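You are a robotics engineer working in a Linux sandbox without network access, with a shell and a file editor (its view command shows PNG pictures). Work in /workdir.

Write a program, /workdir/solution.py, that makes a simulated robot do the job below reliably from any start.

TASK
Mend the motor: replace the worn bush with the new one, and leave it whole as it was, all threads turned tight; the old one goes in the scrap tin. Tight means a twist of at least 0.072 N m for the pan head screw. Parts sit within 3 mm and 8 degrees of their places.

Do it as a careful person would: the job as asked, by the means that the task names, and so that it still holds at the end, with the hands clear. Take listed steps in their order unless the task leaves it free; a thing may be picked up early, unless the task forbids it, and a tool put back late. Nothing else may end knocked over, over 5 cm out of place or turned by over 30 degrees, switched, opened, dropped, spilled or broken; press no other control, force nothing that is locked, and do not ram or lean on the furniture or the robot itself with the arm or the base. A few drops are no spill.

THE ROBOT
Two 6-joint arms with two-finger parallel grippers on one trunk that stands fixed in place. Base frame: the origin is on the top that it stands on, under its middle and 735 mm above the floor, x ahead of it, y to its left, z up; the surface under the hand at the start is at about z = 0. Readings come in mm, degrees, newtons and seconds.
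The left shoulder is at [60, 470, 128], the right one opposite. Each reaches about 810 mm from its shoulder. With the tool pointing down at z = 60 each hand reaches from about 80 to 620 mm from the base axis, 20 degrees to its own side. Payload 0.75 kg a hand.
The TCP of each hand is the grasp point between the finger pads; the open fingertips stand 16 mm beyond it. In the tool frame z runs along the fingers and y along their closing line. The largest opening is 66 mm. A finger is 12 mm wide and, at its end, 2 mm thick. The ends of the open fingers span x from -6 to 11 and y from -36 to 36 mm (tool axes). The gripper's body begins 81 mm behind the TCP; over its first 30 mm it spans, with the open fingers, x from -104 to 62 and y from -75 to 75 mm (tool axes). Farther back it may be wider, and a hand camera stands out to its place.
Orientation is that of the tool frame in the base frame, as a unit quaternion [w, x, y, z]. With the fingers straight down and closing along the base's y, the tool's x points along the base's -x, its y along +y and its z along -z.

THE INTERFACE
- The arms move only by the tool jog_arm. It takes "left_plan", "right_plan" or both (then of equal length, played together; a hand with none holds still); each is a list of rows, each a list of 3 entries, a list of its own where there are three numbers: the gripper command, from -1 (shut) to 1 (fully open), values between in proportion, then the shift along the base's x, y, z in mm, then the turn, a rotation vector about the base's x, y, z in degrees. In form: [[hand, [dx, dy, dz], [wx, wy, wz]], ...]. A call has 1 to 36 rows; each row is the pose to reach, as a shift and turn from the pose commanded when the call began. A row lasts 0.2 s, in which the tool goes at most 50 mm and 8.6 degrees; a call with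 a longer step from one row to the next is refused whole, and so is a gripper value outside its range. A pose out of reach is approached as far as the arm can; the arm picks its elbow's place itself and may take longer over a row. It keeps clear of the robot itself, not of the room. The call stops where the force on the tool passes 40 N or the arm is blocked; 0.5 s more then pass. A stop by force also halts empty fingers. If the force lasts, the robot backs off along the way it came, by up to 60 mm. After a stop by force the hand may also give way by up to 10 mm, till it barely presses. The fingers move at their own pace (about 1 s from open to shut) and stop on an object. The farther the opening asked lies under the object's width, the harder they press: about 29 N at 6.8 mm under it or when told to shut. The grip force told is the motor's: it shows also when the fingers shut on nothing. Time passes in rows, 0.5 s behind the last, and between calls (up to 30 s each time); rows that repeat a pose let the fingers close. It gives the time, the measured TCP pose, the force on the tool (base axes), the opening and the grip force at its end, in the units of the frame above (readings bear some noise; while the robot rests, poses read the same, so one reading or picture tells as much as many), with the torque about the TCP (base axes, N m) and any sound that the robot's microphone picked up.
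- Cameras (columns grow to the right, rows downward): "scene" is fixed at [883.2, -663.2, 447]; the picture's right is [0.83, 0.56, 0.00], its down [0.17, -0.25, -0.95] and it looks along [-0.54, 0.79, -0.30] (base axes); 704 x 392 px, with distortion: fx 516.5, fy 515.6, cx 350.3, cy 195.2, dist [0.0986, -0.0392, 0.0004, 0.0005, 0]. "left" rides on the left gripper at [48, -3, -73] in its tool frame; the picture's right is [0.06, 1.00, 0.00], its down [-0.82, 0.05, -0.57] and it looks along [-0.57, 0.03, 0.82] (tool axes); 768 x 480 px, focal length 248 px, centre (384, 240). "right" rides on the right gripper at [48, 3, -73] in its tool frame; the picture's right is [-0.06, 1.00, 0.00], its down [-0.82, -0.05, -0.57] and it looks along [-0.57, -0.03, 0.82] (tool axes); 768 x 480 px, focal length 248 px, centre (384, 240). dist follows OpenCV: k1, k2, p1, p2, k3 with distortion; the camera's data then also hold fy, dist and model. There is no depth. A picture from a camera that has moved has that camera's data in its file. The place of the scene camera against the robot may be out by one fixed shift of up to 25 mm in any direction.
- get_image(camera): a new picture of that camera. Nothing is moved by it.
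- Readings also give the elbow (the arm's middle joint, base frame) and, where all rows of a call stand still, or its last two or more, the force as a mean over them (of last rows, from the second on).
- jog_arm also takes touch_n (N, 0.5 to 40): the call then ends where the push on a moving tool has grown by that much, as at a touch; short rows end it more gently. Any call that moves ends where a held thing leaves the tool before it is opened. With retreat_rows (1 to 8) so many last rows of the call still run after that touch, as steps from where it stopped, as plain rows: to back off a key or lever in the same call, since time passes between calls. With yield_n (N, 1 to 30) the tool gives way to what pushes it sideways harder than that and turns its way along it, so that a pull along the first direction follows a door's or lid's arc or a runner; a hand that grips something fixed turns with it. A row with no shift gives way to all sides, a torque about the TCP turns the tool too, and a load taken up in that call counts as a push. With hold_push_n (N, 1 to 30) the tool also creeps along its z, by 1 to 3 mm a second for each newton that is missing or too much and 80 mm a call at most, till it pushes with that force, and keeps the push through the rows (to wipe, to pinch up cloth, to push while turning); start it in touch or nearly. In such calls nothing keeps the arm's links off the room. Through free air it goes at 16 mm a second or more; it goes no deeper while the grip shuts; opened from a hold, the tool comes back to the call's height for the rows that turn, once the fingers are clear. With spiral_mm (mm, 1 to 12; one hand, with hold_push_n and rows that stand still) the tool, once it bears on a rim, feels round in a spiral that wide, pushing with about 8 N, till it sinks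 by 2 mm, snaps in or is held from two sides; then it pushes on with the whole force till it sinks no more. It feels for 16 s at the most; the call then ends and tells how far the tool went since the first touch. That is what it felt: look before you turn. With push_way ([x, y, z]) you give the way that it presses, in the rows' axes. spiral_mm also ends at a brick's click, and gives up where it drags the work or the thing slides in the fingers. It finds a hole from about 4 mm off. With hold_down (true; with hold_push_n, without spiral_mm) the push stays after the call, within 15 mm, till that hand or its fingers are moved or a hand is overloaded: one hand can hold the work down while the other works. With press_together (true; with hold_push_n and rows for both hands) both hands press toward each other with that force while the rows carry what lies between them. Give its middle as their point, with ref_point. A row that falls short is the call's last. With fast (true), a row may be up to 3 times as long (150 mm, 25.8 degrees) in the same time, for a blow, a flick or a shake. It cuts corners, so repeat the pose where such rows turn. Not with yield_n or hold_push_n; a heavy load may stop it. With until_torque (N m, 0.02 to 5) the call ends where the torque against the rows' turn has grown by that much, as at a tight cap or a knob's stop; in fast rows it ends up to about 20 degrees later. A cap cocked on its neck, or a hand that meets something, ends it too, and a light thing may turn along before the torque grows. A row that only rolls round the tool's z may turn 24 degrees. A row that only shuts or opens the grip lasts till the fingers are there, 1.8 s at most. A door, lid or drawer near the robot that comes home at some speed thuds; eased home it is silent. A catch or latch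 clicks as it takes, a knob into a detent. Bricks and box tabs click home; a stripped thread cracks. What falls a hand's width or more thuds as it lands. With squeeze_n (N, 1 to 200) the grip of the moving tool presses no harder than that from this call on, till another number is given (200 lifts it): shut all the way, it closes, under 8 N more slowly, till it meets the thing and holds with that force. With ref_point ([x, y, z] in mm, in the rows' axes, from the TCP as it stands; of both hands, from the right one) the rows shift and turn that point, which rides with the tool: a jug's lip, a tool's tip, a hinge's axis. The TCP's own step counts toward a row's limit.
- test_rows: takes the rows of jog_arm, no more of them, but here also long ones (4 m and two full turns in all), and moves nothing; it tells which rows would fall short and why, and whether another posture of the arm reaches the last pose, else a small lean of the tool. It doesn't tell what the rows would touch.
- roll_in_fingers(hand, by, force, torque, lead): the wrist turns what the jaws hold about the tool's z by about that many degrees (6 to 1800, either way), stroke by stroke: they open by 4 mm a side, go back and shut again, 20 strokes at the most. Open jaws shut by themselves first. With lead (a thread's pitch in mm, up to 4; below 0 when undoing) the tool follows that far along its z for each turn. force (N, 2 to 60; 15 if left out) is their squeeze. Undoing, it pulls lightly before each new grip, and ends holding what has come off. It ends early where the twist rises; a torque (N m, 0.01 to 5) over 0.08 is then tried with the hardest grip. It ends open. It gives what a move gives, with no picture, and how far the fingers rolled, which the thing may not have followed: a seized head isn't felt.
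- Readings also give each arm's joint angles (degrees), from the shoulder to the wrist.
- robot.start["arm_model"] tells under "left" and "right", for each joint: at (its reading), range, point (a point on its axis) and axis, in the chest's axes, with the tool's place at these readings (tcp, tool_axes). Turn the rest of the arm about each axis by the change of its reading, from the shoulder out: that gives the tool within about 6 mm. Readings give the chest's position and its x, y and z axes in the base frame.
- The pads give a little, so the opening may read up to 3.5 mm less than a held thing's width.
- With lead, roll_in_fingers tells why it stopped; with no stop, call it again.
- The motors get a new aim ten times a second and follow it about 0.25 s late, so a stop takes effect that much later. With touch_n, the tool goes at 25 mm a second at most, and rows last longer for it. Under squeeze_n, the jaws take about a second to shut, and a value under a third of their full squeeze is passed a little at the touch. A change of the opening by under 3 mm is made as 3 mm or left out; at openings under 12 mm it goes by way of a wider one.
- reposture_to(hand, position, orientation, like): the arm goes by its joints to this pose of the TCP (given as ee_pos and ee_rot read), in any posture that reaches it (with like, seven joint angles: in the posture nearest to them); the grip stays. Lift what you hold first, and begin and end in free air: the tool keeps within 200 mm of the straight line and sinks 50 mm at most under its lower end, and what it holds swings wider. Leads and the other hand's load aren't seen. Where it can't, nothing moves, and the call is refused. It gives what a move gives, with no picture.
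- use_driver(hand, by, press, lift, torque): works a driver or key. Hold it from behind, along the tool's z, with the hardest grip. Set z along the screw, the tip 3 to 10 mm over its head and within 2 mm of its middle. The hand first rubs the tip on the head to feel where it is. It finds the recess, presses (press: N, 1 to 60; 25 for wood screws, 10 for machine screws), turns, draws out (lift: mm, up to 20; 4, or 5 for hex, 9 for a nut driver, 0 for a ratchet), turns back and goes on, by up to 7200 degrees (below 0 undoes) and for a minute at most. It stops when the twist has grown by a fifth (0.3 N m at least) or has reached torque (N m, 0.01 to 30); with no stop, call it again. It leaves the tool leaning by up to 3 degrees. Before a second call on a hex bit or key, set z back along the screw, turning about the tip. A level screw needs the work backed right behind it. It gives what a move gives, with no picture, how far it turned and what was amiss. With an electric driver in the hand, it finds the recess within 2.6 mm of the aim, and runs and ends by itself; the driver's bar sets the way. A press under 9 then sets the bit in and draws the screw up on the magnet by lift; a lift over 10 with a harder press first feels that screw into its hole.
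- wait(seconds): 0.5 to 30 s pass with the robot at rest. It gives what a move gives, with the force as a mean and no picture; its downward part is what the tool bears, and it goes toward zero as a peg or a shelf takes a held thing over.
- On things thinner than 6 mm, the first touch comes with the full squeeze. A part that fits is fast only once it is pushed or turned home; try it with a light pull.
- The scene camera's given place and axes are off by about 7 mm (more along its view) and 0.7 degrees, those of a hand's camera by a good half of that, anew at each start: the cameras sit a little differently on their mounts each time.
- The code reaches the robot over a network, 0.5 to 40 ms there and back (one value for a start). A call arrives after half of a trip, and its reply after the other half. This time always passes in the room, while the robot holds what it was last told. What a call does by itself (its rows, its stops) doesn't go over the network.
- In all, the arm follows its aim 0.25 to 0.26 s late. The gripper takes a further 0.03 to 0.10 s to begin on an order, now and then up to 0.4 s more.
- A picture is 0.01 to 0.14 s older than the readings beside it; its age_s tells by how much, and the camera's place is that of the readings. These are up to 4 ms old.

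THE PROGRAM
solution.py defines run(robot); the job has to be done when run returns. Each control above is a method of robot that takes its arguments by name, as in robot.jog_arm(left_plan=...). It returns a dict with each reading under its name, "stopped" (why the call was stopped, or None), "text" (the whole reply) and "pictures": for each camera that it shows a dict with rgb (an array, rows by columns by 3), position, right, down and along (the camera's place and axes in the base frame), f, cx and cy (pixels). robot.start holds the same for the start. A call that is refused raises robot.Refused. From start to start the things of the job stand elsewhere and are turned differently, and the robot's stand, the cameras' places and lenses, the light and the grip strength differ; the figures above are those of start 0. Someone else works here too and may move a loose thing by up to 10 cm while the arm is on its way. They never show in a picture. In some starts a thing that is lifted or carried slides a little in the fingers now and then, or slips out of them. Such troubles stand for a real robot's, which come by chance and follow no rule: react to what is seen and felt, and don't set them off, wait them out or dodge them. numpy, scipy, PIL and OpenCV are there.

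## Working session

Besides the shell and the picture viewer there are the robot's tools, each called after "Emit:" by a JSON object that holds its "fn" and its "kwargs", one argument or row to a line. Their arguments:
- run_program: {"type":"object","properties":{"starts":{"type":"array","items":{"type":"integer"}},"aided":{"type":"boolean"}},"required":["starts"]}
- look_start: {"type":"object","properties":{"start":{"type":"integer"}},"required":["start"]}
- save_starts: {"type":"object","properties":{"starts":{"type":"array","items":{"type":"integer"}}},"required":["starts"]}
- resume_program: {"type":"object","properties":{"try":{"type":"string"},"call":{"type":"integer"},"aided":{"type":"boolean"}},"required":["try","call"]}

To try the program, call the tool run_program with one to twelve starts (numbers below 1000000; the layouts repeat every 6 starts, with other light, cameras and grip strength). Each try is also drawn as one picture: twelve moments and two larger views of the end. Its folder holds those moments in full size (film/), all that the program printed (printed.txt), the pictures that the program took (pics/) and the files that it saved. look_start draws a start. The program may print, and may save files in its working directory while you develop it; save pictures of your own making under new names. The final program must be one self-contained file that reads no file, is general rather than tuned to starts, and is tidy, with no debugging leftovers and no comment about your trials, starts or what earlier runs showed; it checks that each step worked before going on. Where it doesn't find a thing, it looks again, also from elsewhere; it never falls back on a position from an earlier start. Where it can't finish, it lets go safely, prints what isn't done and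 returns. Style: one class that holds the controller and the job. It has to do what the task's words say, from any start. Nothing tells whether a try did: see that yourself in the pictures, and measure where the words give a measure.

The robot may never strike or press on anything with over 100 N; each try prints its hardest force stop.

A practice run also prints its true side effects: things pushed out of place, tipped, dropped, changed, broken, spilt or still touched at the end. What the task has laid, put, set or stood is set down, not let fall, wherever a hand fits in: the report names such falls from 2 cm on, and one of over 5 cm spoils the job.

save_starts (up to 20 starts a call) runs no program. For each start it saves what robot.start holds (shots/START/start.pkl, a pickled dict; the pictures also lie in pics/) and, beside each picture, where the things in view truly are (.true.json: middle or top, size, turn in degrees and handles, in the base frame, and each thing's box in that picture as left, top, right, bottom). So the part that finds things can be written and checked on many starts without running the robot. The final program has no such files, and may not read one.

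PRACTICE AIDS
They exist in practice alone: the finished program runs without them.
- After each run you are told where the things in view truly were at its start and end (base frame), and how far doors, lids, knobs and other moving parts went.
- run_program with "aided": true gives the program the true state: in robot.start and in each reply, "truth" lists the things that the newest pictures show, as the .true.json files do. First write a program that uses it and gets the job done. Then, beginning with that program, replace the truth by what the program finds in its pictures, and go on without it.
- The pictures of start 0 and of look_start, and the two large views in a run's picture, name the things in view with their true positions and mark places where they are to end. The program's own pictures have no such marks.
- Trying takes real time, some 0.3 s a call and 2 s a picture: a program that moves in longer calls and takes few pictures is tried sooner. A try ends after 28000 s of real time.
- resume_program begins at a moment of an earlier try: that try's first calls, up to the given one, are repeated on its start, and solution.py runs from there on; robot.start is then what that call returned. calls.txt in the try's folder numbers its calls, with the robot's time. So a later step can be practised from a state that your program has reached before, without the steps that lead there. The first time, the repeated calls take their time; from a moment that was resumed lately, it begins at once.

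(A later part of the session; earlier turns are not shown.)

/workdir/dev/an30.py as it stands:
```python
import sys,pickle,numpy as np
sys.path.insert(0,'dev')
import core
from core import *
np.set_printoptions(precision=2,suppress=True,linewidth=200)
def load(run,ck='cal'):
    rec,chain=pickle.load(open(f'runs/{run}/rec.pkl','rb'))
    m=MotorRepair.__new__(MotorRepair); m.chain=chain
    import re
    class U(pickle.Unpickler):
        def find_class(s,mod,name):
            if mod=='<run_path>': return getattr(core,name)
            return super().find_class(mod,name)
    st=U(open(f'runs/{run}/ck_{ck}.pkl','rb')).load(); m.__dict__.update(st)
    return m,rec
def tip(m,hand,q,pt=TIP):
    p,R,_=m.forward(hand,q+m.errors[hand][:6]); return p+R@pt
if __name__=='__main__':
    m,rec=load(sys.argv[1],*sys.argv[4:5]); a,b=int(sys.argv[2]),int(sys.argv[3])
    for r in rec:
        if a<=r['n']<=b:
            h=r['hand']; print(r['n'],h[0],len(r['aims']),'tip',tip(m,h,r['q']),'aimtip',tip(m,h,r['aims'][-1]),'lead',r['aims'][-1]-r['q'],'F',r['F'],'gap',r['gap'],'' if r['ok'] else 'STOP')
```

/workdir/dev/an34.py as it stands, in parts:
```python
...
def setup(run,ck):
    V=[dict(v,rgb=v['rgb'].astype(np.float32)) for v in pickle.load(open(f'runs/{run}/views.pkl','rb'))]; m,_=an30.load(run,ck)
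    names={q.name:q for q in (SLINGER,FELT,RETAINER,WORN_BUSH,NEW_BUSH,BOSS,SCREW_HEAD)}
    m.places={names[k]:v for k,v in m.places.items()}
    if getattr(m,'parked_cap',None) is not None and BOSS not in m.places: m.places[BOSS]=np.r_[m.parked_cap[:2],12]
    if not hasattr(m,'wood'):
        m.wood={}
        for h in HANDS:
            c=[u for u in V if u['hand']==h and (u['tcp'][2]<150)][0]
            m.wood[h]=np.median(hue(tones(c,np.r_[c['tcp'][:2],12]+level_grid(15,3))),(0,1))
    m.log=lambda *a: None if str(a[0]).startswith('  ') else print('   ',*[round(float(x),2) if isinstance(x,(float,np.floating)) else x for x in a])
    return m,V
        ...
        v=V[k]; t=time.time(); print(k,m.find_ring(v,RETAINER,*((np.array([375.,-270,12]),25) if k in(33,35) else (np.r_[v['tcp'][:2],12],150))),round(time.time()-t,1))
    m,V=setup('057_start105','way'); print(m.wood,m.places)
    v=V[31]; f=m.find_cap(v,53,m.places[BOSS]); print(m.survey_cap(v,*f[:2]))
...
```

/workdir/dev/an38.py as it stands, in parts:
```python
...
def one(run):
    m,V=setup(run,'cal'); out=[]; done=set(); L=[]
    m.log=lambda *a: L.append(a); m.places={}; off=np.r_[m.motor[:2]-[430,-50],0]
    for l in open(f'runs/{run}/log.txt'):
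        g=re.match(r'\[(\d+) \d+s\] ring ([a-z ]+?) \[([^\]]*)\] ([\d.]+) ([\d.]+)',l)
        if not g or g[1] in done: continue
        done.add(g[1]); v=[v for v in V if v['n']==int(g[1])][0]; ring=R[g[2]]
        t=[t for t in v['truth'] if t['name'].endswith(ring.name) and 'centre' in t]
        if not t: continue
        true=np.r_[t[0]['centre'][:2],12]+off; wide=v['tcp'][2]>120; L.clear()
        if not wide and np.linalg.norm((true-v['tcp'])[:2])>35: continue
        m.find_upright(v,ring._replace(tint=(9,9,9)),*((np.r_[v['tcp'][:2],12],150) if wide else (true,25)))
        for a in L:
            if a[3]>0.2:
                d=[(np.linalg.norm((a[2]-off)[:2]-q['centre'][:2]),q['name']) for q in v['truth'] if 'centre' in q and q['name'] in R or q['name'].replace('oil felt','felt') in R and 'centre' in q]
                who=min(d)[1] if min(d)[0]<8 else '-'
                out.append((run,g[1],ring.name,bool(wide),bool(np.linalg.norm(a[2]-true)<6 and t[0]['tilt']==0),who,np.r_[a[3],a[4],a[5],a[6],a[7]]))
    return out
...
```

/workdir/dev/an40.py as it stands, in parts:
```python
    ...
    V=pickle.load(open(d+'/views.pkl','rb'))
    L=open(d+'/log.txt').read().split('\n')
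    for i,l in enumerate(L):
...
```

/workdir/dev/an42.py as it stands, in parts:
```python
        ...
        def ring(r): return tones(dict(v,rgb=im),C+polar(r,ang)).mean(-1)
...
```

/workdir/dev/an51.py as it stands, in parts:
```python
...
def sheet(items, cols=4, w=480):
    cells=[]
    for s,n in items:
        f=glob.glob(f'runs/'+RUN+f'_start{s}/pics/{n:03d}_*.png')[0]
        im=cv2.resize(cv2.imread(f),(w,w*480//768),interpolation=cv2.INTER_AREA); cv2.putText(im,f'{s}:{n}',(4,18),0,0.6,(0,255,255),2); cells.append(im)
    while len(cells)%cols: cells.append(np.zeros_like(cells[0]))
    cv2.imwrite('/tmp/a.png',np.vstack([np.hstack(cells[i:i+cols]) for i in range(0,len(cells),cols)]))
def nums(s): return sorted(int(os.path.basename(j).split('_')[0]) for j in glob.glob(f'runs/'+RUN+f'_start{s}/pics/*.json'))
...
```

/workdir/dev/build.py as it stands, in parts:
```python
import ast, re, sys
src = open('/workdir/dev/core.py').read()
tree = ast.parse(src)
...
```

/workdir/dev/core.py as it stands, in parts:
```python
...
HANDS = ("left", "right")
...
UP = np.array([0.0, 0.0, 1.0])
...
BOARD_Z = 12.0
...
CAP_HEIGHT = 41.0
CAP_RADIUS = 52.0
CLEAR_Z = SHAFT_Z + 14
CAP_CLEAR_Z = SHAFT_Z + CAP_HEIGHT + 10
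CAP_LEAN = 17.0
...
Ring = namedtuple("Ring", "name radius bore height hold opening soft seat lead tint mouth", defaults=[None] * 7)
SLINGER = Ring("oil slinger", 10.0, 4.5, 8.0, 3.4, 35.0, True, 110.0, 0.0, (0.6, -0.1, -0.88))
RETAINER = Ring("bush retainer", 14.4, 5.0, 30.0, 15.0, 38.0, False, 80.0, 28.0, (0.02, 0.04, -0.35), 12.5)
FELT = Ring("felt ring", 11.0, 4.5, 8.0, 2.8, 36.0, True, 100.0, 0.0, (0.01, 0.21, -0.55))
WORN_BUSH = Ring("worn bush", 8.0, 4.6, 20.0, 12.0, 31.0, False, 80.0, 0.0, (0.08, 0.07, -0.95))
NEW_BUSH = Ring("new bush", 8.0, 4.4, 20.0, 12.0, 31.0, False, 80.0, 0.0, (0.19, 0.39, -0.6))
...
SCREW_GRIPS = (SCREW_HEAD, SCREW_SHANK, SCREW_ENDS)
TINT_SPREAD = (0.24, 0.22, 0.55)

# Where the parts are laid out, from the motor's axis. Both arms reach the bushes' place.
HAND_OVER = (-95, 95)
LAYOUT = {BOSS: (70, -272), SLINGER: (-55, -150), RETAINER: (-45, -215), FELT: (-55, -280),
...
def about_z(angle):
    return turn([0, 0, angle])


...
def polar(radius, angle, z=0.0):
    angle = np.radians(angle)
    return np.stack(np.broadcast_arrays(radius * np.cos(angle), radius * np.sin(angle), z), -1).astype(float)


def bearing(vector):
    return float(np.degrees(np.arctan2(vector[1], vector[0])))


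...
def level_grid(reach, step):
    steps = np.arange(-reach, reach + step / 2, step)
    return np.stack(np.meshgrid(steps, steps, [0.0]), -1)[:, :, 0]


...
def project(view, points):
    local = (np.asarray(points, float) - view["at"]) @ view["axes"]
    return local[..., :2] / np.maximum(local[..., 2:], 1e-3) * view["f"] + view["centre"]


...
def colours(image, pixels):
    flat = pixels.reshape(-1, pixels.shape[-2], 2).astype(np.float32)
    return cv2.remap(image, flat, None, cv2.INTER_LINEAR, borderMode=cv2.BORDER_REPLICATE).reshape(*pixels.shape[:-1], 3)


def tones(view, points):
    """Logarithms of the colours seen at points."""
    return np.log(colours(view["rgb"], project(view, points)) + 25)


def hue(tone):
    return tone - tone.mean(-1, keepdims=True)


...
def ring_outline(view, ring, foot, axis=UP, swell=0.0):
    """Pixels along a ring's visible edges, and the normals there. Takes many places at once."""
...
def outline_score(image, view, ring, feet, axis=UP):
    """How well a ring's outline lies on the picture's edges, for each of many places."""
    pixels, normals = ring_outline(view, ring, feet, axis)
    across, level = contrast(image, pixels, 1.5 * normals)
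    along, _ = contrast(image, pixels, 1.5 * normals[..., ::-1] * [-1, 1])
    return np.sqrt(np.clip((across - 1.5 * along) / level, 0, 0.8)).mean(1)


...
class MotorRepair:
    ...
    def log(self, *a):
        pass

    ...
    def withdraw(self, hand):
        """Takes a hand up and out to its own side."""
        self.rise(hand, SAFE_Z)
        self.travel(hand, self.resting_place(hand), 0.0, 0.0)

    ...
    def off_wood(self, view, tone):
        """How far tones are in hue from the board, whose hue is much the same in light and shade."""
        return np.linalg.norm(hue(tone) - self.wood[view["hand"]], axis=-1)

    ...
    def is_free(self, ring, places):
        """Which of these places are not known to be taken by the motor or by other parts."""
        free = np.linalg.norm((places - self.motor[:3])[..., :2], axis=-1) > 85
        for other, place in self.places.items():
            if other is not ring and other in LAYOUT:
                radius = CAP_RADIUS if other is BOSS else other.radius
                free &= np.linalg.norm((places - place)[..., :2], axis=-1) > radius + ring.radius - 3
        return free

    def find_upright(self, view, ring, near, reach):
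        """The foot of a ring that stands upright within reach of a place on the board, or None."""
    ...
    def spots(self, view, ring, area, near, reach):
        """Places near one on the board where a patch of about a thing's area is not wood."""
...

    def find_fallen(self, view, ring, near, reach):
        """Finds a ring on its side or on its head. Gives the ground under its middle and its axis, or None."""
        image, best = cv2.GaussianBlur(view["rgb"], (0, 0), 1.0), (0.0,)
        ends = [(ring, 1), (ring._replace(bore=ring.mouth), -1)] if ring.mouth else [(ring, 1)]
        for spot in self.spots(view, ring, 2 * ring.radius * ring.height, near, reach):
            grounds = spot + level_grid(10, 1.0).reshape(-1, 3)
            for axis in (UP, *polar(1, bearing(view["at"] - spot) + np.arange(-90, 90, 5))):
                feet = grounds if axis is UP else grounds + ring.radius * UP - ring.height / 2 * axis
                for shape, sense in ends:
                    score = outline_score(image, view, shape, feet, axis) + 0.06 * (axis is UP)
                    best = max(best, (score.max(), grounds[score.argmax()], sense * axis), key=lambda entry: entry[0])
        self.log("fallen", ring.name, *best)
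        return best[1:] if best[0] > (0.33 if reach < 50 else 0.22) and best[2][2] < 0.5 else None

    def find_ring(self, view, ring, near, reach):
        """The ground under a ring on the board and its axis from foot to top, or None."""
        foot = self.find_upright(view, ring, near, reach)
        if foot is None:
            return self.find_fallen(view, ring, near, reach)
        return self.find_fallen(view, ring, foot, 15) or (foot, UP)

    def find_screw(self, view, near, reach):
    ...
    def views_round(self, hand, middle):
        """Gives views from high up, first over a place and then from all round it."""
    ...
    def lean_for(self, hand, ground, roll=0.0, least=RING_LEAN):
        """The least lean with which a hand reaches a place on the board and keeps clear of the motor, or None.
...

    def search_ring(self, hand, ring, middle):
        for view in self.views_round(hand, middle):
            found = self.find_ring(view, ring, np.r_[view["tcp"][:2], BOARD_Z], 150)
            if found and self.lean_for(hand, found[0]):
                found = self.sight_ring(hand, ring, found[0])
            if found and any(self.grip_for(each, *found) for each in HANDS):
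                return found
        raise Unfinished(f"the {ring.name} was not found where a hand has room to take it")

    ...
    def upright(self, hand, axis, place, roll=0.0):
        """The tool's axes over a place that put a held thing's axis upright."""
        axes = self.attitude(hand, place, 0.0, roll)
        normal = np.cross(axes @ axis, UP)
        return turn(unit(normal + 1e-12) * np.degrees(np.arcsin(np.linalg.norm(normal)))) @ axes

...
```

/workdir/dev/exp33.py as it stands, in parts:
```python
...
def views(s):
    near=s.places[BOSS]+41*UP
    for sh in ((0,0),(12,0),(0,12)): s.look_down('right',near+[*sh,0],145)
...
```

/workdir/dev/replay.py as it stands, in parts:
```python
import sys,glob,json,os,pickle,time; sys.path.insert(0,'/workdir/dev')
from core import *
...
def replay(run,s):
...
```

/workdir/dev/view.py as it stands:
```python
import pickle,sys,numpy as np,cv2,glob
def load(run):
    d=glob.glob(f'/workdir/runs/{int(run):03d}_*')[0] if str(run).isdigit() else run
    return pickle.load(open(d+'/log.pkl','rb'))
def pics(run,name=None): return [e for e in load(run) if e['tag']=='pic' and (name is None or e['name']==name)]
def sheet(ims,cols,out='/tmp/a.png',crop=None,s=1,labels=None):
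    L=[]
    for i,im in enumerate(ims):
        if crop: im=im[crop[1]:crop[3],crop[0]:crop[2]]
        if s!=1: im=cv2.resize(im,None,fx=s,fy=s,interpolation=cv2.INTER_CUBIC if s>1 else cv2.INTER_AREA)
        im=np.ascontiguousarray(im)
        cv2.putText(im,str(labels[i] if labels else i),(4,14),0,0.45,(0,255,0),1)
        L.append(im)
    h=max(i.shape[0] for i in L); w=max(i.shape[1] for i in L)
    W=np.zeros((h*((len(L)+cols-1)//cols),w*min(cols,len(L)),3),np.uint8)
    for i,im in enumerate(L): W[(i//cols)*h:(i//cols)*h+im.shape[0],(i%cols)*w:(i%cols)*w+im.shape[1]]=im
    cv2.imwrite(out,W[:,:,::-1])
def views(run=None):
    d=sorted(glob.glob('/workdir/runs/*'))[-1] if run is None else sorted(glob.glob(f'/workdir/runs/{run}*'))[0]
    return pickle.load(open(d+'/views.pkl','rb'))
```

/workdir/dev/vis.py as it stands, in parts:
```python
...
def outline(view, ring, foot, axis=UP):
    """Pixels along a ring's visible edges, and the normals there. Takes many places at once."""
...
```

```bash
cd /workdir && cat > /tmp/t1.py <<'EOF'
import sys; sys.path.insert(0,'/workdir/dev')
from replay import *
m,V=replay('069',212)
ims=[]
for n,z in ((882,12),(882,36),(870,12),(870,36)):
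    g=np.r_[m.motor[:2],z]+level_grid(110,0.5); im=np.uint8(colours(V[n]['rgb'],project(V[n],g)))[:,:,::-1].copy()
    for r in (52,70,85): cv2.circle(im,(220,220),2*r,(0,255,0),1)
    cv2.line(im,(0,0),(440,440),(255,0,0),1); cv2.line(im,(440,0),(0,440),(255,0,0),1)
    ims.append(im)
m.motor=np.array([430,-50,115,0.])
cov=np.zeros((441,441*4,3),np.uint8)
ys=np.arange(-440,221,6); xs=np.arange(290,590,6)
for y in ys:
    for x in xs:
        g=np.array([x,y,12.]); r=m.lean_for('right',g); l=m.lean_for('left',g)
        c=(0,200,0) if r and l else (200,100,0) if r else (0,200,200) if l else (0,0,200)
        cv2.rectangle(cov,(int((y+440)*1.45*1.8),int((x-290)*1.45)),(int((y+445)*1.45*1.8),int((x-285)*1.45)),c,-1)
for (x,y),r in (((430,-50),52),((430,-50),70),((335,45),100),((375,-200),100),((480,100),100),((375,-330),100)):
    cv2.ellipse(cov,(int((y+443)*1.45*1.8),int((x-287)*1.45)),(int(r*1.45*1.8),int(r*1.45)),0,0,360,(255,255,255),1)
cv2.imwrite('/tmp/a.png',np.vstack([np.hstack(ims),cov]))
EOF
python3 /tmp/t1.py
```

```text
(no output)
```

View /tmp/a.png

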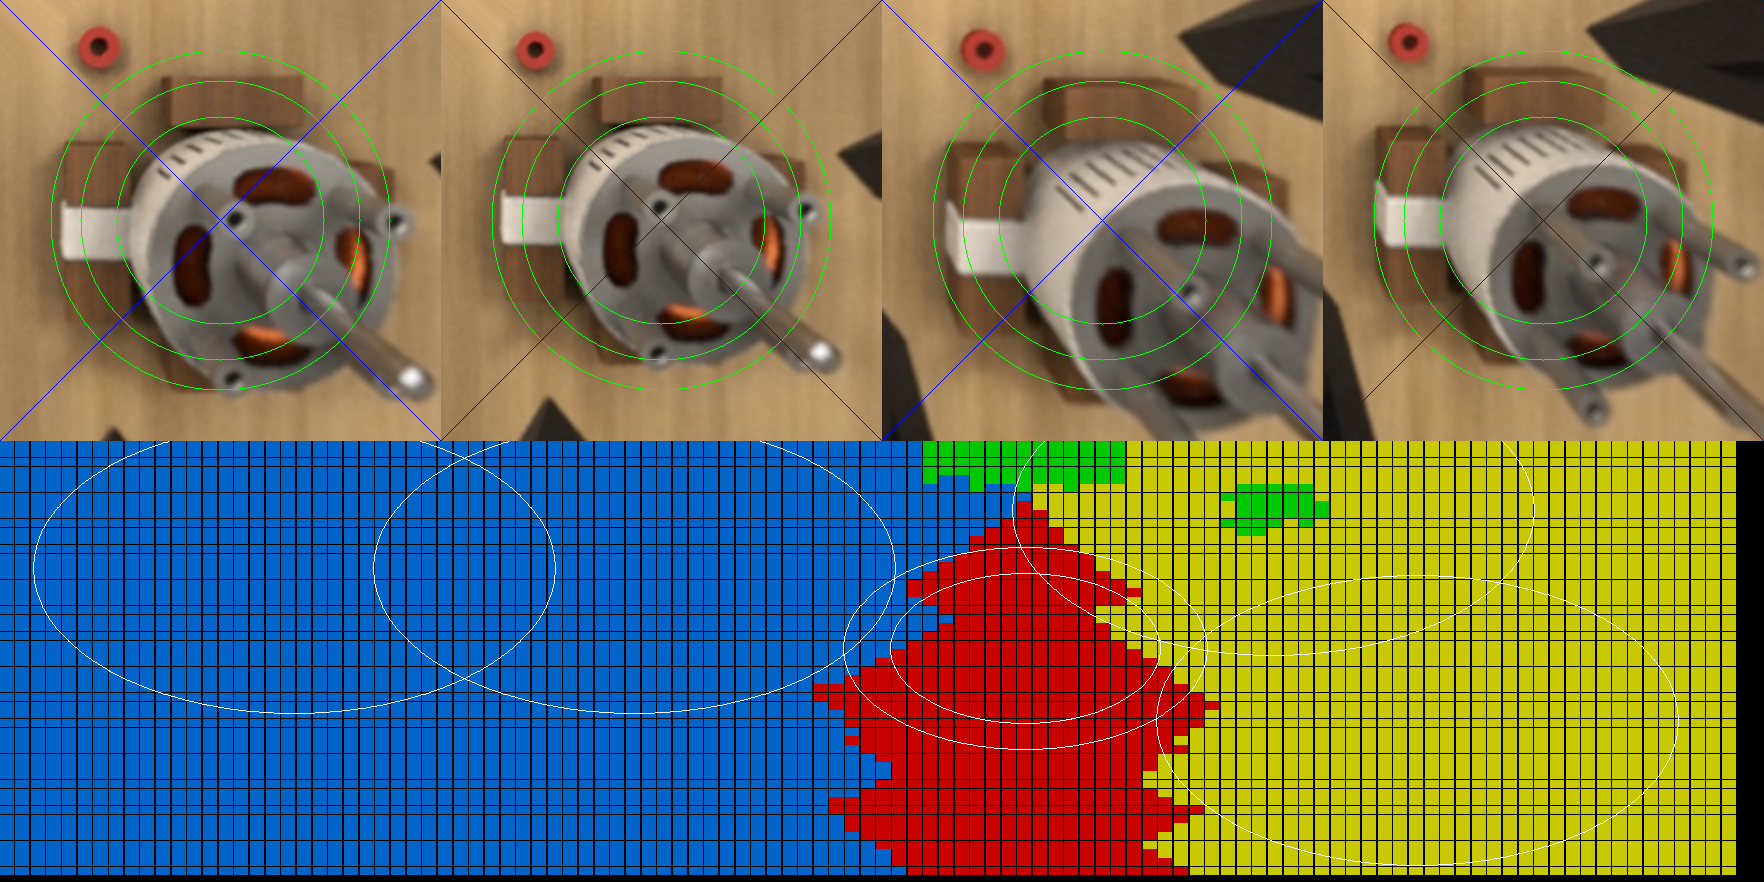

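```bash
cd /workdir && grep -H "\] fallen" runs/06[1-7]_start*/log.txt | grep -v "\[0\. 0\. 1\.\]" | grep -v " 0.0$" | sed 's/runs\///; s/\/log.txt//' | cut -c1-130 | awk '{print}' | head -60; echo; grep -H SLIPPED runs/06[4-7]_start*/log.txt | sed 's/runs\///; s/\/log.txt//' | cut -c1-110
```

```text
061_start105:[982 1604s] fallen bush retainer 0.56 [ 444.71 -178.79   12.  ] [ 0.96  0.29 -0.  ]
061_start105:[1005 1641s] fallen bush retainer 0.52 [ 559.68 -191.47   12.  ] [-0.99  0.14  0.  ]
061_start105:[1030 1672s] fallen bush retainer 0.51 [ 546.6  -192.94   12.  ] [-0. -0. -1.]
061_start105:[1058 1716s] fallen bush retainer 0.54 [ 554.3  -197.13   12.  ] [ 1.   -0.09 -0.  ]
061_start105:[1083 1755s] fallen bush retainer 0.53 [ 558.83 -191.97   12.  ] [-1.    0.07  0.  ]
062_start105:[796 1352s] fallen felt ring 0.53 [ 545.25 -214.79   12.  ] [-1.    0.06  0.  ]
062_start105:[820 1383s] fallen felt ring 0.54 [ 558.16 -194.91   12.  ] [-0.99  0.11  0.  ]
063_start105:[705 1239s] fallen worn bush 0.59 [437.99 145.41  12.  ] [0.5  0.87 0.  ]
063_start105:[814 1380s] fallen new bush 0.56 [ 558.07 -193.98   12.  ] [-0.99  0.16  0.  ]
067_start159:[752 1309s] fallen bush retainer 0.37 [ 371.05 -277.16   12.  ] [-0.87 -0.5   0.  ]
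067_start159:[775 1340s] fallen bush retainer 0.4 [ 559.34 -189.94   12.  ] [-1.    0.07  0.  ]
067_start159:[860 1463s] fallen bush retainer 0.58 [ 341.7  -297.26   12.  ] [-0. -0. -1.]
067_start159:[864 1468s] fallen bush retainer 0.55 [ 342.29 -296.19   12.  ] [-0. -0. -1.]
067_start159:[883 1494s] fallen bush retainer 0.54 [ 559.99 -193.83   12.  ] [-0. -0. -1.]
067_start159:[910 1540s] fallen bush retainer 0.51 [ 557.74 -197.72   12.  ] [ 0.99 -0.12 -0.  ]
067_start159:[935 1581s] fallen bush retainer 0.42 [ 569.16 -196.05   12.  ] [-1.    0.09  0.  ]
067_start164:[584 1117s] fallen bush retainer 0.39 [ 361.45 -275.6    12.  ] [ 0.15 -0.99  0.  ]
067_start164:[588 1122s] fallen bush retainer 0.4 [ 360.59 -284.26   12.  ] [-0.88 -0.48  0.  ]
067_start164:[607 1149s] fallen bush retainer 0.36 [ 554.98 -191.21   12.  ] [-0.99  0.11  0.  ]

064_start129:[811 1343s] SLIPPED oil slinger [439.54 -45.62 125.49] 13.0
064_start131:[574 1085s] SLIPPED worn bush [428.99 -49.37 170.27] 7.6
065_start132:[1048 1579s] SLIPPED screw [ 534.69 -318.1   194.58] 11.8
065_start135:[867 1368s] SLIPPED screw [ 510.41 -346.61  200.59] 11.0
065_start135:[883 1393s] SLIPPED screw [ 511.87 -346.99  198.62] 11.7
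065_start135:[899 1418s] SLIPPED screw [ 512.83 -349.7   201.92] 11.0
065_start135:[916 1444s] SLIPPED screw [ 512.49 -347.82  198.9 ] 11.5
065_start135:[933 1470s] SLIPPED screw [ 512.77 -346.95  199.56] 11.0
065_start142:[1020 1597s] SLIPPED screw [ 507.93 -355.16  201.98] 11.7
065_start142:[1075 1680s] SLIPPED screw [ 511.01 -356.38  205.73] 11.6
066_start144:[540 1023s] SLIPPED felt ring [431.76 -48.33 150.49] 7.7
067_start157:[619 1129s] SLIPPED worn bush [337.33  54.92  55.38] 9.7
067_start159:[746 1304s] SLIPPED bush retainer [ 397.09 -259.81  102.56] 22.5
067_start159:[842 1445s] SLIPPED bush retainer [ 396.2  -261.27  183.56] 22.2
067_start159:[1055 1738s] SLIPPED cap's boss [ 506.1  -316.56  160.16] 24.6
067_start162:[612 1130s] SLIPPED worn bush [432.76 -47.2  148.04] 9.4
067_start162:[1117 1790s] SLIPPED cap's boss [ 497.55 -321.09  147.95] 25.1
067_start164:[574 1108s] SLIPPED bush retainer [ 393.56 -263.08   94.53] 21.8
067_start164:[734 1317s] SLIPPED worn bush [340.32  43.98  73.77] 8.9
```

```bash
cd /workdir && cat > /tmp/t2.py <<'EOF'
import sys,re; sys.path.insert(0,'/workdir/dev')
from replay import *
import an34
def body_tint(m,view,ring,ground,axis):
    middle=ground+(ring.height/2 if axis[2] else ring.radius)*UP
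    pts=middle+polar(0.7*min(ring.radius,ring.height/2)*np.array([[0.3],[0.65],[1]]),np.arange(0,360,20))
    t=np.median(tones(view,pts),(0,1)); board=np.median(tones(view,ground+polar(ring.radius+25,np.arange(0,360,15))),0)
    return np.r_[np.diff(board-t),np.mean(t-board)], m.off_wood(view,t)
names={q.name:q for q in (SLINGER,FELT,RETAINER,WORN_BUSH,NEW_BUSH)}
for run,ck in (('067_start159','way'),('067_start164','way'),('061_start105',None),('062_start105',None),('063_start105',None)):
    m,_=an34.setup('067_start159' if ck is None else run,'way') if ck else an34.setup('057_start105','way')
    V=pickle.load(open(f'runs/{run}/views.pkl','rb')); vid=None
    for l in open(f'runs/{run}/log.txt'):
        a=re.search(r'\] view (\d+)',l)
        if a: vid=int(a.group(1))
        a=re.search(r'\] fallen ([a-z ]+) ([\d.]+) \[(.*?)\] \[(.*?)\]',l)
        if a:
            ax=np.array(a.group(4).split(),float)
            if ax[2]>0.5: continue
            v=dict(V[vid]); v['rgb']=v['rgb'].astype(np.float32)
            print(run,a.group(1),ax,*body_tint(m,v,names[a.group(1)],np.array(a.group(3).split(),float),ax))
print('blocks')
for s in range(156,168):
    m,V=an34.setup(f'067_start{s}','way')
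    out=[]
    for v in V:
        if v['hand']=='right' and v['gap']>60 and v['tcp'][1]<-290 and v['tcp'][2]>85:
            for x in (345,415,485,555):
                g=np.array([x+m.motor[0]-430,-410+m.motor[1]+50,12.])
                p=project(v,g)
                if 30<p[0]<730 and 30<p[1]<180: out.append(np.r_[x,*body_tint(m,v,FELT,g,np.array([1.,0,0]))[0]].round(2).tolist())
    print(s,out[:4])
m,V=replay('069',212); print(body_tint(m,V[890],SLINGER,np.array([488.88,-409.68,12]),np.array([0,1.,0])),body_tint(m,V[886],SLINGER,np.array([488.88,-409.68,12]),np.array([0,1.,0])))
EOF
python3 /tmp/t2.py
```

```text
067_start159 bush retainer [-0.87 -0.5   0.  ] [-0.14 -0.25 -0.4 ] 0.2779408
067_start159 bush retainer [-1.    0.07  0.  ] [-0.15 -0.26  0.26] 0.30594534
067_start159 bush retainer [-0. -0. -1.] [-0.14 -0.27 -0.68] 0.29429063
067_start159 bush retainer [-0. -0. -1.] [-0.17 -0.2  -0.54] 0.28038257
067_start159 bush retainer [-0. -0. -1.] [-0.16 -0.24 -0.62] 0.28676766
067_start159 bush retainer [ 0.99 -0.12 -0.  ] [-0.14 -0.25  0.11] 0.2836881
067_start159 bush retainer [-1.    0.09  0.  ] [-0.16 -0.28  0.26] 0.3080532
067_start164 bush retainer [ 0.15 -0.99  0.  ] [-0.11 -0.2  -0.2 ] 0.24004912
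067_start164 bush retainer [-0.88 -0.48  0.  ] [-0.13 -0.25 -0.18] 0.28006825
067_start164 bush retainer [-0.99  0.11  0.  ] [-0.15 -0.24  0.15] 0.29841056
061_start105 bush retainer [ 0.96  0.29 -0.  ] [-0.15 -0.23  0.02] 0.29179657
061_start105 bush retainer [-0.99  0.14  0.  ] [-0.14 -0.25  0.26] 0.2988829
061_start105 bush retainer [-0. -0. -1.] [-0.15 -0.24 -0.66] 0.2724615
061_start105 bush retainer [ 1.   -0.09 -0.  ] [-0.13 -0.24 -0.05] 0.2821676
061_start105 bush retainer [-1.    0.07  0.  ] [-0.14 -0.27  0.22] 0.29545707
062_start105 felt ring [-1.    0.06  0.  ] [ 0.03  0.23 -0.63] 0.20312391
062_start105 felt ring [-0.99  0.11  0.  ] [ 0.02  0.2  -0.57] 0.17123508
063_start105 worn bush [0.5  0.87 0.  ] [ 0.02  0.02 -0.88] 0.02859341
063_start105 new bush [-0.99  0.16  0.  ] [-0.03  0.2   0.23] 0.1584159
blocks
156 [[415.0, 0.10999999940395355, 0.029999999329447746, -0.6100000143051147], [415.0, 0.10999999940395355, 0.029999999329447746, -0.6800000071525574], [485.0, 0.09000000357627869, -0.009999999776482582, -0.28999999165534973], [485.0, 0.09000000357627869, -0.009999999776482582, -0.30000001192092896]]
157 [[415.0, -0.0, -0.009999999776482582, -0.4000000059604645], [415.0, 0.029999999329447746, 0.0, -0.36000001430511475], [485.0, 0.03999999910593033, -0.009999999776482582, -0.33000001311302185], [485.0, 0.009999999776482582, 0.009999999776482582, -0.25]]
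158 [[415.0, 0.12999999523162842, 0.07000000029802322, -0.9800000190734863], [415.0, 0.12999999523162842, 0.07999999821186066, -0.9800000190734863], [485.0, 0.10999999940395355, -0.019999999552965164, -0.28999999165534973], [485.0, 0.09000000357627869, -0.009999999776482582, -0.28999999165534973]]
159 [[415.0, 0.11999999731779099, 0.05000000074505806, -1.0099999904632568], [415.0, 0.14000000059604645, 0.05000000074505806, -1.0299999713897705], [345.0, -0.0, -0.0, 0.009999999776482582], [415.0, 0.009999999776482582, 0.0, -0.3100000023841858]]
160 [[415.0, 0.07999999821186066, -0.009999999776482582, -0.25], [415.0, 0.07999999821186066, -0.009999999776482582, -0.25999999046325684], [485.0, 0.10000000149011612, 0.0, -0.30000001192092896], [485.0, 0.09000000357627869, -0.019999999552965164, -0.27000001072883606]]
161 [[415.0, 0.12999999523162842, 0.07000000029802322, -1.0199999809265137], [415.0, 0.15000000596046448, 0.07000000029802322, -1.0199999809265137], [485.0, 0.07999999821186066, -0.009999999776482582, -0.27000001072883606], [555.0, 0.07000000029802322, -0.019999999552965164, -0.28999999165534973]]
162 [[415.0, 0.17000000178813934, 0.10999999940395355, -0.8700000047683716], [415.0, 0.17000000178813934, 0.11999999731779099, -0.7900000214576721], [415.0, 0.17000000178813934, 0.10999999940395355, -0.800000011920929], [415.0, 0.10000000149011612, 0.05999999865889549, -0.6200000047683716]]
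163 [[415.0, 0.009999999776482582, 0.0, -0.4000000059604645], [415.0, 0.019999999552965164, -0.019999999552965164, -0.38999998569488525], [485.0, 0.009999999776482582, -0.029999999329447746, -0.25999999046325684], [485.0, 0.029999999329447746, -0.019999999552965164, -0.20999999344348907]]
164 [[415.0, 0.1599999964237213, 0.07999999821186066, -0.8600000143051147], [415.0, 0.15000000596046448, 0.05999999865889549, -0.8500000238418579], [485.0, 0.07999999821186066, -0.029999999329447746, -0.27000001072883606], [555.0, 0.07999999821186066, -0.029999999329447746, -0.30000001192092896]]
165 [[415.0, 0.009999999776482582, -0.029999999329447746, -0.4699999988079071], [415.0, 0.0, -0.009999999776482582, -0.5099999904632568], [485.0, 0.07999999821186066, -0.029999999329447746, -0.25], [555.0, 0.09000000357627869, -0.019999999552965164, -0.27000001072883606]]
166 [[415.0, 0.07999999821186066, -0.019999999552965164, -0.25], [415.0, 0.07999999821186066, -0.029999999329447746, -0.25], [485.0, 0.07999999821186066, -0.0, -0.27000001072883606], [485.0, 0.07999999821186066, -0.009999999776482582, -0.25999999046325684]]
167 [[415.0, 0.12999999523162842, 0.05999999865889549, -0.8799999952316284], [415.0, 0.12999999523162842, 0.07000000029802322, -0.8600000143051147], [415.0, 0.12999999523162842, 0.07999999821186066, -0.8700000047683716], [415.0, 0.07000000029802322, 0.029999999329447746, -0.6899999976158142]]
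(array([ 0.1 , -0.02, -0.26], dtype=float32), np.float32(0.07661715)) (array([ 0.09, -0.01, -0.22], dtype=float32), np.float32(0.063955255))
```

```bash
cd /workdir && grep -h "\] ring oil slinger" runs/06[4-7]_start*/log.txt | python3 -c "
import sys,re,numpy as np
A=[]
for l in sys.stdin:
    a=re.search(r'\] ([\d.]+) ([\d.]+) \[(.*?)\] (\S+) (\S+)',l); A.append([float(a.group(1)),float(a.group(2)),*map(float,a.group(3).split()),float(a.group(4)),float(a.group(5))])
A=np.array(A); A=A[A[:,2]>0.3]; print(len(A)); print(np.percentile(A,[0,5,50,95,100],axis=0).round(2))"
python3 - <<'EOF'
p='/workdir/dev/core.py'; s=open(p).read()
def rep(a,b):
    global s
    assert s.count(a)==1,(s.count(a),a)
    s=s.replace(a,b)
rep('''CAP_RADIUS = 52.0
''','''CAP_RADIUS = 52.0
CRADLE = (33.0, 72.0)
''')
rep('''TINT_SPREAD = (0.24, 0.22, 0.55)
''','''TINT_SPREAD = (0.24, 0.22, 0.55)
# The direction in hue along which light and dark wood do not differ.
ACROSS_WOOD = (-0.47, 1.35, -0.88)
''')
rep('''        """Which of these places are not known to be taken by the motor or by other parts."""
        free = np.linalg.norm((places - self.motor[:3])[..., :2], axis=-1) > 85
''','''        """Which of these places are not known to be taken by the motor, its cross-shaped cradle or other parts."""
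        apart = np.sort(np.abs((places - self.motor[:3]) @ about_z(self.motor[3]))[..., :2])
        free = np.linalg.norm(apart, axis=-1) > CAP_RADIUS + ring.radius
        free &= np.linalg.norm(np.clip(apart - CRADLE, 0, None), axis=-1) > ring.radius - 3
''')
rep('''    def find_fallen(self, view, ring, near, reach):
        """Finds a ring on its side or on its head. Gives the ground under its middle and its axis, or None."""
        image, best = cv2.GaussianBlur(view["rgb"], (0, 0), 1.0), (0.0,)
        ends = [(ring, 1), (ring._replace(bore=ring.mouth), -1)] if ring.mouth else [(ring, 1)]
        for spot in self.spots(view, ring, 2 * ring.radius * ring.height, near, reach):
            grounds = spot + level_grid(10, 1.0).reshape(-1, 3)
            for axis in (UP, *polar(1, bearing(view["at"] - spot) + np.arange(-90, 90, 5))):
                feet = grounds if axis is UP else grounds + ring.radius * UP - ring.height / 2 * axis
                for shape, sense in ends:
                    score = outline_score(image, view, shape, feet, axis) + 0.06 * (axis is UP)
                    best = max(best, (score.max(), grounds[score.argmax()], sense * axis), key=lambda entry: entry[0])
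        self.log("fallen", ring.name, *best)
        return best[1:] if best[0] > (0.33 if reach < 50 else 0.22) and best[2][2] < 0.5 else None

    def find_ring(self, view, ring, near, reach):
        """The ground under a ring on the board and its axis from foot to top, or None."""
        foot = self.find_upright(view, ring, near, reach)
        if foot is None:
            return self.find_fallen(view, ring, near, reach)
        return self.find_fallen(view, ring, foot, 15) or (foot, UP)
''','''    def is_wooden(self, view, outline):
        """Whether what lies within an outline has the hue of wood, light or dark."""
        inside = outline.mean(0) + (outline - outline.mean(0)) * np.array([0.55, 0.75])[:, None, None]
        tone = np.median(np.log(colours(view["rgb"], inside) + 25), (0, 1))
        return abs((hue(tone) - self.wood[view["hand"]]) @ ACROSS_WOOD) < 0.1

    def find_fallen(self, view, ring, near, reach):
        """Finds a ring on its side or on its head. Gives the ground under its middle and its axis, or None.
        In a wide search, where colours are washed out, it also gives one that seems to stand upright.
        Wooden things are passed over, except in looking for the worn bush, which is as brown as they are."""
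        image, best = cv2.GaussianBlur(view["rgb"], (0, 0), 1.0), (0.0,)
        ends = [(ring, 1), (ring._replace(bore=ring.mouth), -1)] if ring.mouth else [(ring, 1)]
        for spot in self.spots(view, ring, 2 * ring.radius * ring.height, near, reach):
            grounds, fits = spot + level_grid(10, 1.0).reshape(-1, 3), []
            for axis in (UP, *polar(1, bearing(view["at"] - spot) + np.arange(-90, 90, 5))):
                feet = grounds if axis is UP else grounds + ring.radius * UP - ring.height / 2 * axis
                for shape, sense in ends:
                    score = outline_score(image, view, shape, feet, axis) + 0.06 * (axis is UP)
                    fits.append((score.max(), grounds[score.argmax()], axis if sense > 0 else -axis,
                                 ring_outline(view, ring, feet[score.argmax()], axis)[0]))
            *fit, outline = max(fits, key=lambda entry: entry[0])
            if fit[0] > best[0] and (fit[2] is UP and reach < 50 or ring is WORN_BUSH or not self.is_wooden(view, outline)):
                best = fit
        self.log("fallen", ring.name, *best)
        if reach < 50:
            return best[1:] if best[0] > 0.33 and best[2] is not UP else None
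        return best[1:] if best[0] > 0.22 else None

    def find_ring(self, view, ring, near, reach):
        """The ground under a ring on the board and its axis from foot to top, or None."""
        foot = self.find_upright(view, ring, near, reach)
        if foot is None:
            return self.find_fallen(view, ring, near, reach)
        return self.find_fallen(view, ring, foot, 15) or (foot, UP)
''')
rep('''    def search_ring(self, hand, ring, middle):
        for view in self.views_round(hand, middle):
            found = self.find_ring(view, ring, np.r_[view["tcp"][:2], BOARD_Z], 150)
            if found and self.lean_for(hand, found[0]):
''','''    def wide_views(self, hand, middle):
        """Gives a hand's views round a place, and then those of the other hand, which sees the motor's other side."""
        yield from self.views_round(hand, middle)
        other = HANDS[hand == "left"]
        self.withdraw(hand)
        views = list(self.views_round(other, middle))
        self.withdraw(other)
        yield from views

    def search_ring(self, hand, ring, middle):
        for view in self.wide_views(hand, middle):
            found = self.find_ring(view, ring, np.r_[view["tcp"][:2], BOARD_Z], 150)
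            if found and self.lean_for(hand, found[0]):
''')
open(p,'w').write(s)
EOF
python3 dev/replay.py
```

```text
71
[[ 0.62  0.96  0.54 -0.12 -1.01  1.  ]
 [ 0.65  0.98  0.56 -0.12 -0.96  1.  ]
 [ 0.69  0.98  0.6  -0.1  -0.86  1.  ]
 [ 0.73  1.    0.64 -0.08 -0.78  1.  ]
 [ 0.74  1.    0.67 -0.07 -0.73  1.  ]]
[436.32 -47.76 115.    -0.01]
    ring oil slinger [ 375.01 -134.29   12.  ] 0.62 0.93 [ 0.38 -0.04] -0.47 1.0
    fallen oil slinger 0.7 [ 374.54 -134.62   12.  ] [0. 0. 1.]
866 [array([ 374.54, -134.62,   12.  ]), array([0., 0., 1.])]
    ring oil slinger [ 374.8  -133.72   12.  ] 0.6 0.93 [ 0.37 -0.03] -0.47 1.0
    ring oil slinger [ 256.43 -149.76   12.  ] 0.31 0.47 [-0.   -0.01] 0.14 0.29
    fallen oil slinger 0.69 [ 374.45 -134.1    12.  ] [0. 0. 1.]
870 [array([ 374.45, -134.1 ,   12.  ]), array([0., 0., 1.])]
    ring oil slinger [ 374.72 -134.95   12.  ] 0.55 0.96 [ 0.42 -0.06] -0.5 0.79
    fallen oil slinger 0.64 [ 375.29 -135.3    12.  ] [0. 0. 1.]
874 [array([ 375.29, -135.3 ,   12.  ]), array([0., 0., 1.])]
    ring oil slinger [ 375.13 -134.76   12.  ] 0.6 0.93 [ 0.37 -0.04] -0.45 1.0
    ring oil slinger [ 572.13 -341.93   12.  ] 0.31 0.64 [-0.13 -0.2 ] -0.07 0.42
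    fallen oil slinger 0.71 [ 375.25 -134.95   12.  ] [0. 0. 1.]
878 [array([ 375.25, -134.95,   12.  ]), array([0., 0., 1.])]
    ring oil slinger [ 375.04 -133.97   12.  ] 0.61 0.98 [ 0.36 -0.07] -0.42 1.0
    ring oil slinger [526.46  26.56  12.  ] 0.36 0.84 [-0.02 -0.08] -0.29 0.75
    fallen oil slinger 0.68 [ 374.78 -134.49   12.  ] [0. 0. 1.]
882 [array([ 374.78, -134.49,   12.  ]), array([0., 0., 1.])]
    fallen oil slinger 0.0
886 None
    fallen oil slinger 0.0
None
18.0 None
[432.83 -54.58 115.    -0.96]
    ring new bush [391.39  17.83  12.  ] 0.69 0.98 [0.15 0.31] -0.36 0.96
    fallen new bush 0.8 [390.87  17.46  12.  ] [0. 0. 1.]
699 (array([391.39,  17.83,  12.  ]), array([0., 0., 1.]))
    ring new bush [391.07  17.49  12.  ] 0.6 0.95 [0.11 0.28] -0.29 0.96
    fallen new bush 0.0
703 (array([391.07,  17.49,  12.  ]), array([0., 0., 1.]))
    ring new bush [391.79  15.24  12.  ] 0.53 0.8 [0.18 0.3 ] -0.68 0.75
    fallen new bush 0.59 [390.56  17.33  12.  ] [0. 0. 1.]
707 (array([391.79,  15.24,  12.  ]), array([0., 0., 1.]))
None 18.0
```

```bash
cd /workdir && python3 - <<'EOF'
p='/workdir/dev/core.py'; s=open(p).read()
s=s.replace("110.0, 0.0, (0.6, -0.1, -0.88))","110.0, 0.0, (0.54, -0.08, -0.75))")
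s=s.replace('''            if fit[0] > best[0] and (fit[2] is UP and reach < 50 or ring is WORN_BUSH or not self.is_wooden(view, outline)):
''','''            if fit[0] > best[0] and (ring is WORN_BUSH or not self.is_wooden(view, outline)):
''')
s=s.replace('''        if reach < 50:
            return best[1:] if best[0] > 0.33 and best[2] is not UP else None
        return best[1:] if best[0] > 0.22 else None
''','''        found = best[0] > 0.33 and best[2] is not UP if reach < 50 else best[0] > 0.22
        return tuple(best[1:]) if found else None
''')
open(p,'w').write(s)
EOF
cat > /tmp/t3.py <<'EOF'
import sys,re; sys.path.insert(0,'/workdir/dev')
from replay import *
import an34
names={q.name:q for q in (SLINGER,FELT,RETAINER,WORN_BUSH,NEW_BUSH)}
runs=[('067_start159','way'),('067_start164','way'),('061_start105',None),('062_start105',None),('063_start105',None)]+[(f'067_start{s}','way') for s in (156,157,158,160,161,162,163,165)]
for run,ck in runs:
    m,_=an34.setup(run,'way') if ck else an34.setup('057_start105','way')
    m.places={}; m.log=lambda *a:None
    V=pickle.load(open(f'runs/{run}/views.pkl','rb')); vid=None; n=0; W={}
    orig=m.is_wooden
    def w(view,outline):
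        inside = outline.mean(0) + (outline - outline.mean(0)) * np.array([0.55, 0.75])[:, None, None]
        tone = np.median(np.log(colours(view["rgb"], inside) + 25), (0, 1)); w.last.append(round(float((hue(tone) - m.wood[view["hand"]]) @ ACROSS_WOOD),2)); return orig(view,outline)
    m.is_wooden=w
    for l in open(f'runs/{run}/log.txt'):
        a=re.search(r'\] view (\d+)',l)
        if a: vid=int(a.group(1))
        a=re.search(r'\] fallen ([a-z ]+) ([\d.]+) \[(.*?)\] \[(.*?)\]',l)
        if a:
            ax=np.array(a.group(4).split(),float); g=np.array(a.group(3).split(),float); w.last=[]
            v=dict(V[vid]); v['rgb']=v['rgb'].astype(np.float32)
            f=m.find_fallen(v,names[a.group(1)],g,15); n+=1
            if ax[2]>0.5:
                W.setdefault(a.group(1),[]).extend(w.last)
                if f is not None: print('  CHANGED',run,vid,a.group(1),f)
            else: print(' ',run,a.group(1),ax,'->',None if f is None else f[1],w.last)
    print(run,n,W)
EOF
python3 /tmp/t3.py
```

```text
  067_start159 bush retainer [-0.87 -0.5   0.  ] -> None [-0.05]
  067_start159 bush retainer [-1.    0.07  0.  ] -> None [-0.02]
  067_start159 bush retainer [-0. -0. -1.] -> [-0. -0. -1.] [-0.16]
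  067_start159 bush retainer [-0. -0. -1.] -> [-0. -0. -1.] [-0.12]
  067_start159 bush retainer [-0. -0. -1.] -> [-0. -0. -1.] [-0.13]
  067_start159 bush retainer [ 0.99 -0.12 -0.  ] -> None [-0.06]
  067_start159 bush retainer [-1.    0.09  0.  ] -> None [-0.03]
067_start159 22 {'oil slinger': [-0.48, -0.47], 'bush retainer': [-0.11, -0.15, -0.12, -0.11, -0.13], 'felt ring': [0.22, 0.22], 'worn bush': [], 'new bush': [-0.02, 0.22, 0.06, 0.3]}
  067_start164 bush retainer [ 0.15 -0.99  0.  ] -> [ 0.15 -0.99  0.  ] [-0.18]
  067_start164 bush retainer [-0.88 -0.48  0.  ] -> None [-0.02]
  067_start164 bush retainer [-0.99  0.11  0.  ] -> None [-0.02]
067_start164 17 {'oil slinger': [-0.48, -0.48], 'bush retainer': [-0.14, -0.12, -0.14], 'felt ring': [0.21, 0.2], 'worn bush': [], 'new bush': [0.25, 0.29, 0.24, 0.26]}
  061_start105 bush retainer [ 0.96  0.29 -0.  ] -> [ 0.96  0.29 -0.  ] [-0.15]
  061_start105 bush retainer [-0.99  0.14  0.  ] -> None [-0.05]
  061_start105 bush retainer [-0. -0. -1.] -> [-0. -0. -1.] [-0.12]
  061_start105 bush retainer [ 1.   -0.09 -0.  ] -> [ 1.   -0.09 -0.  ] [-0.17]
  061_start105 bush retainer [-1.    0.07  0.  ] -> None [-0.04]
061_start105 5 {}
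  062_start105 felt ring [-1.    0.06  0.  ] -> [-1.    0.06  0.  ] [0.19]
  062_start105 felt ring [-0.99  0.11  0.  ] -> [-0.99  0.11  0.  ] [0.19]
062_start105 2 {}
  063_start105 worn bush [0.5  0.87 0.  ] -> [-1.    0.09  0.  ] []
  063_start105 new bush [-0.99  0.16  0.  ] -> [-0.99  0.16  0.  ] [0.23]
063_start105 3 {'new bush': [0.07]}
067_start156 12 {'oil slinger': [-0.45, -0.47], 'bush retainer': [-0.11, -0.16], 'felt ring': [0.22, 0.21], 'worn bush': [], 'new bush': [0.2, 0.3, 0.25, 0.32]}
067_start157 13 {'oil slinger': [-0.48, -0.48], 'bush retainer': [-0.16, -0.17], 'felt ring': [0.21, 0.21], 'worn bush': [], 'new bush': [0.18, 0.29, 0.23, 0.28]}
067_start158 12 {'oil slinger': [-0.47, -0.48], 'bush retainer': [-0.15, -0.17], 'felt ring': [0.21, 0.2], 'worn bush': [], 'new bush': [0.16, 0.25, 0.24, 0.27]}
067_start160 12 {'oil slinger': [-0.46, -0.49], 'bush retainer': [-0.12, -0.15], 'felt ring': [0.2, 0.21], 'worn bush': [], 'new bush': [0.27, 0.28, 0.29, 0.25]}
067_start161 12 {'oil slinger': [-0.45, -0.47], 'bush retainer': [-0.12, -0.16], 'felt ring': [0.21, 0.21], 'worn bush': [], 'new bush': [0.02, 0.23, 0.25, 0.27]}
067_start162 13 {'oil slinger': [-0.47, -0.48], 'bush retainer': [-0.13, -0.15], 'felt ring': [0.22, 0.22, 0.19], 'worn bush': [], 'new bush': [0.03, 0.32, 0.13, 0.27]}
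067_start163 12 {'oil slinger': [-0.49, -0.48], 'bush retainer': [-0.16, -0.15], 'felt ring': [0.21, 0.2], 'worn bush': [], 'new bush': [0.23, 0.29, 0.28, 0.29]}
067_start165 12 {'oil slinger': [-0.49, -0.48], 'bush retainer': [-0.17, -0.16], 'felt ring': [0.21, 0.21], 'worn bush': [], 'new bush': [0.2, 0.33, 0.26, 0.26]}
```

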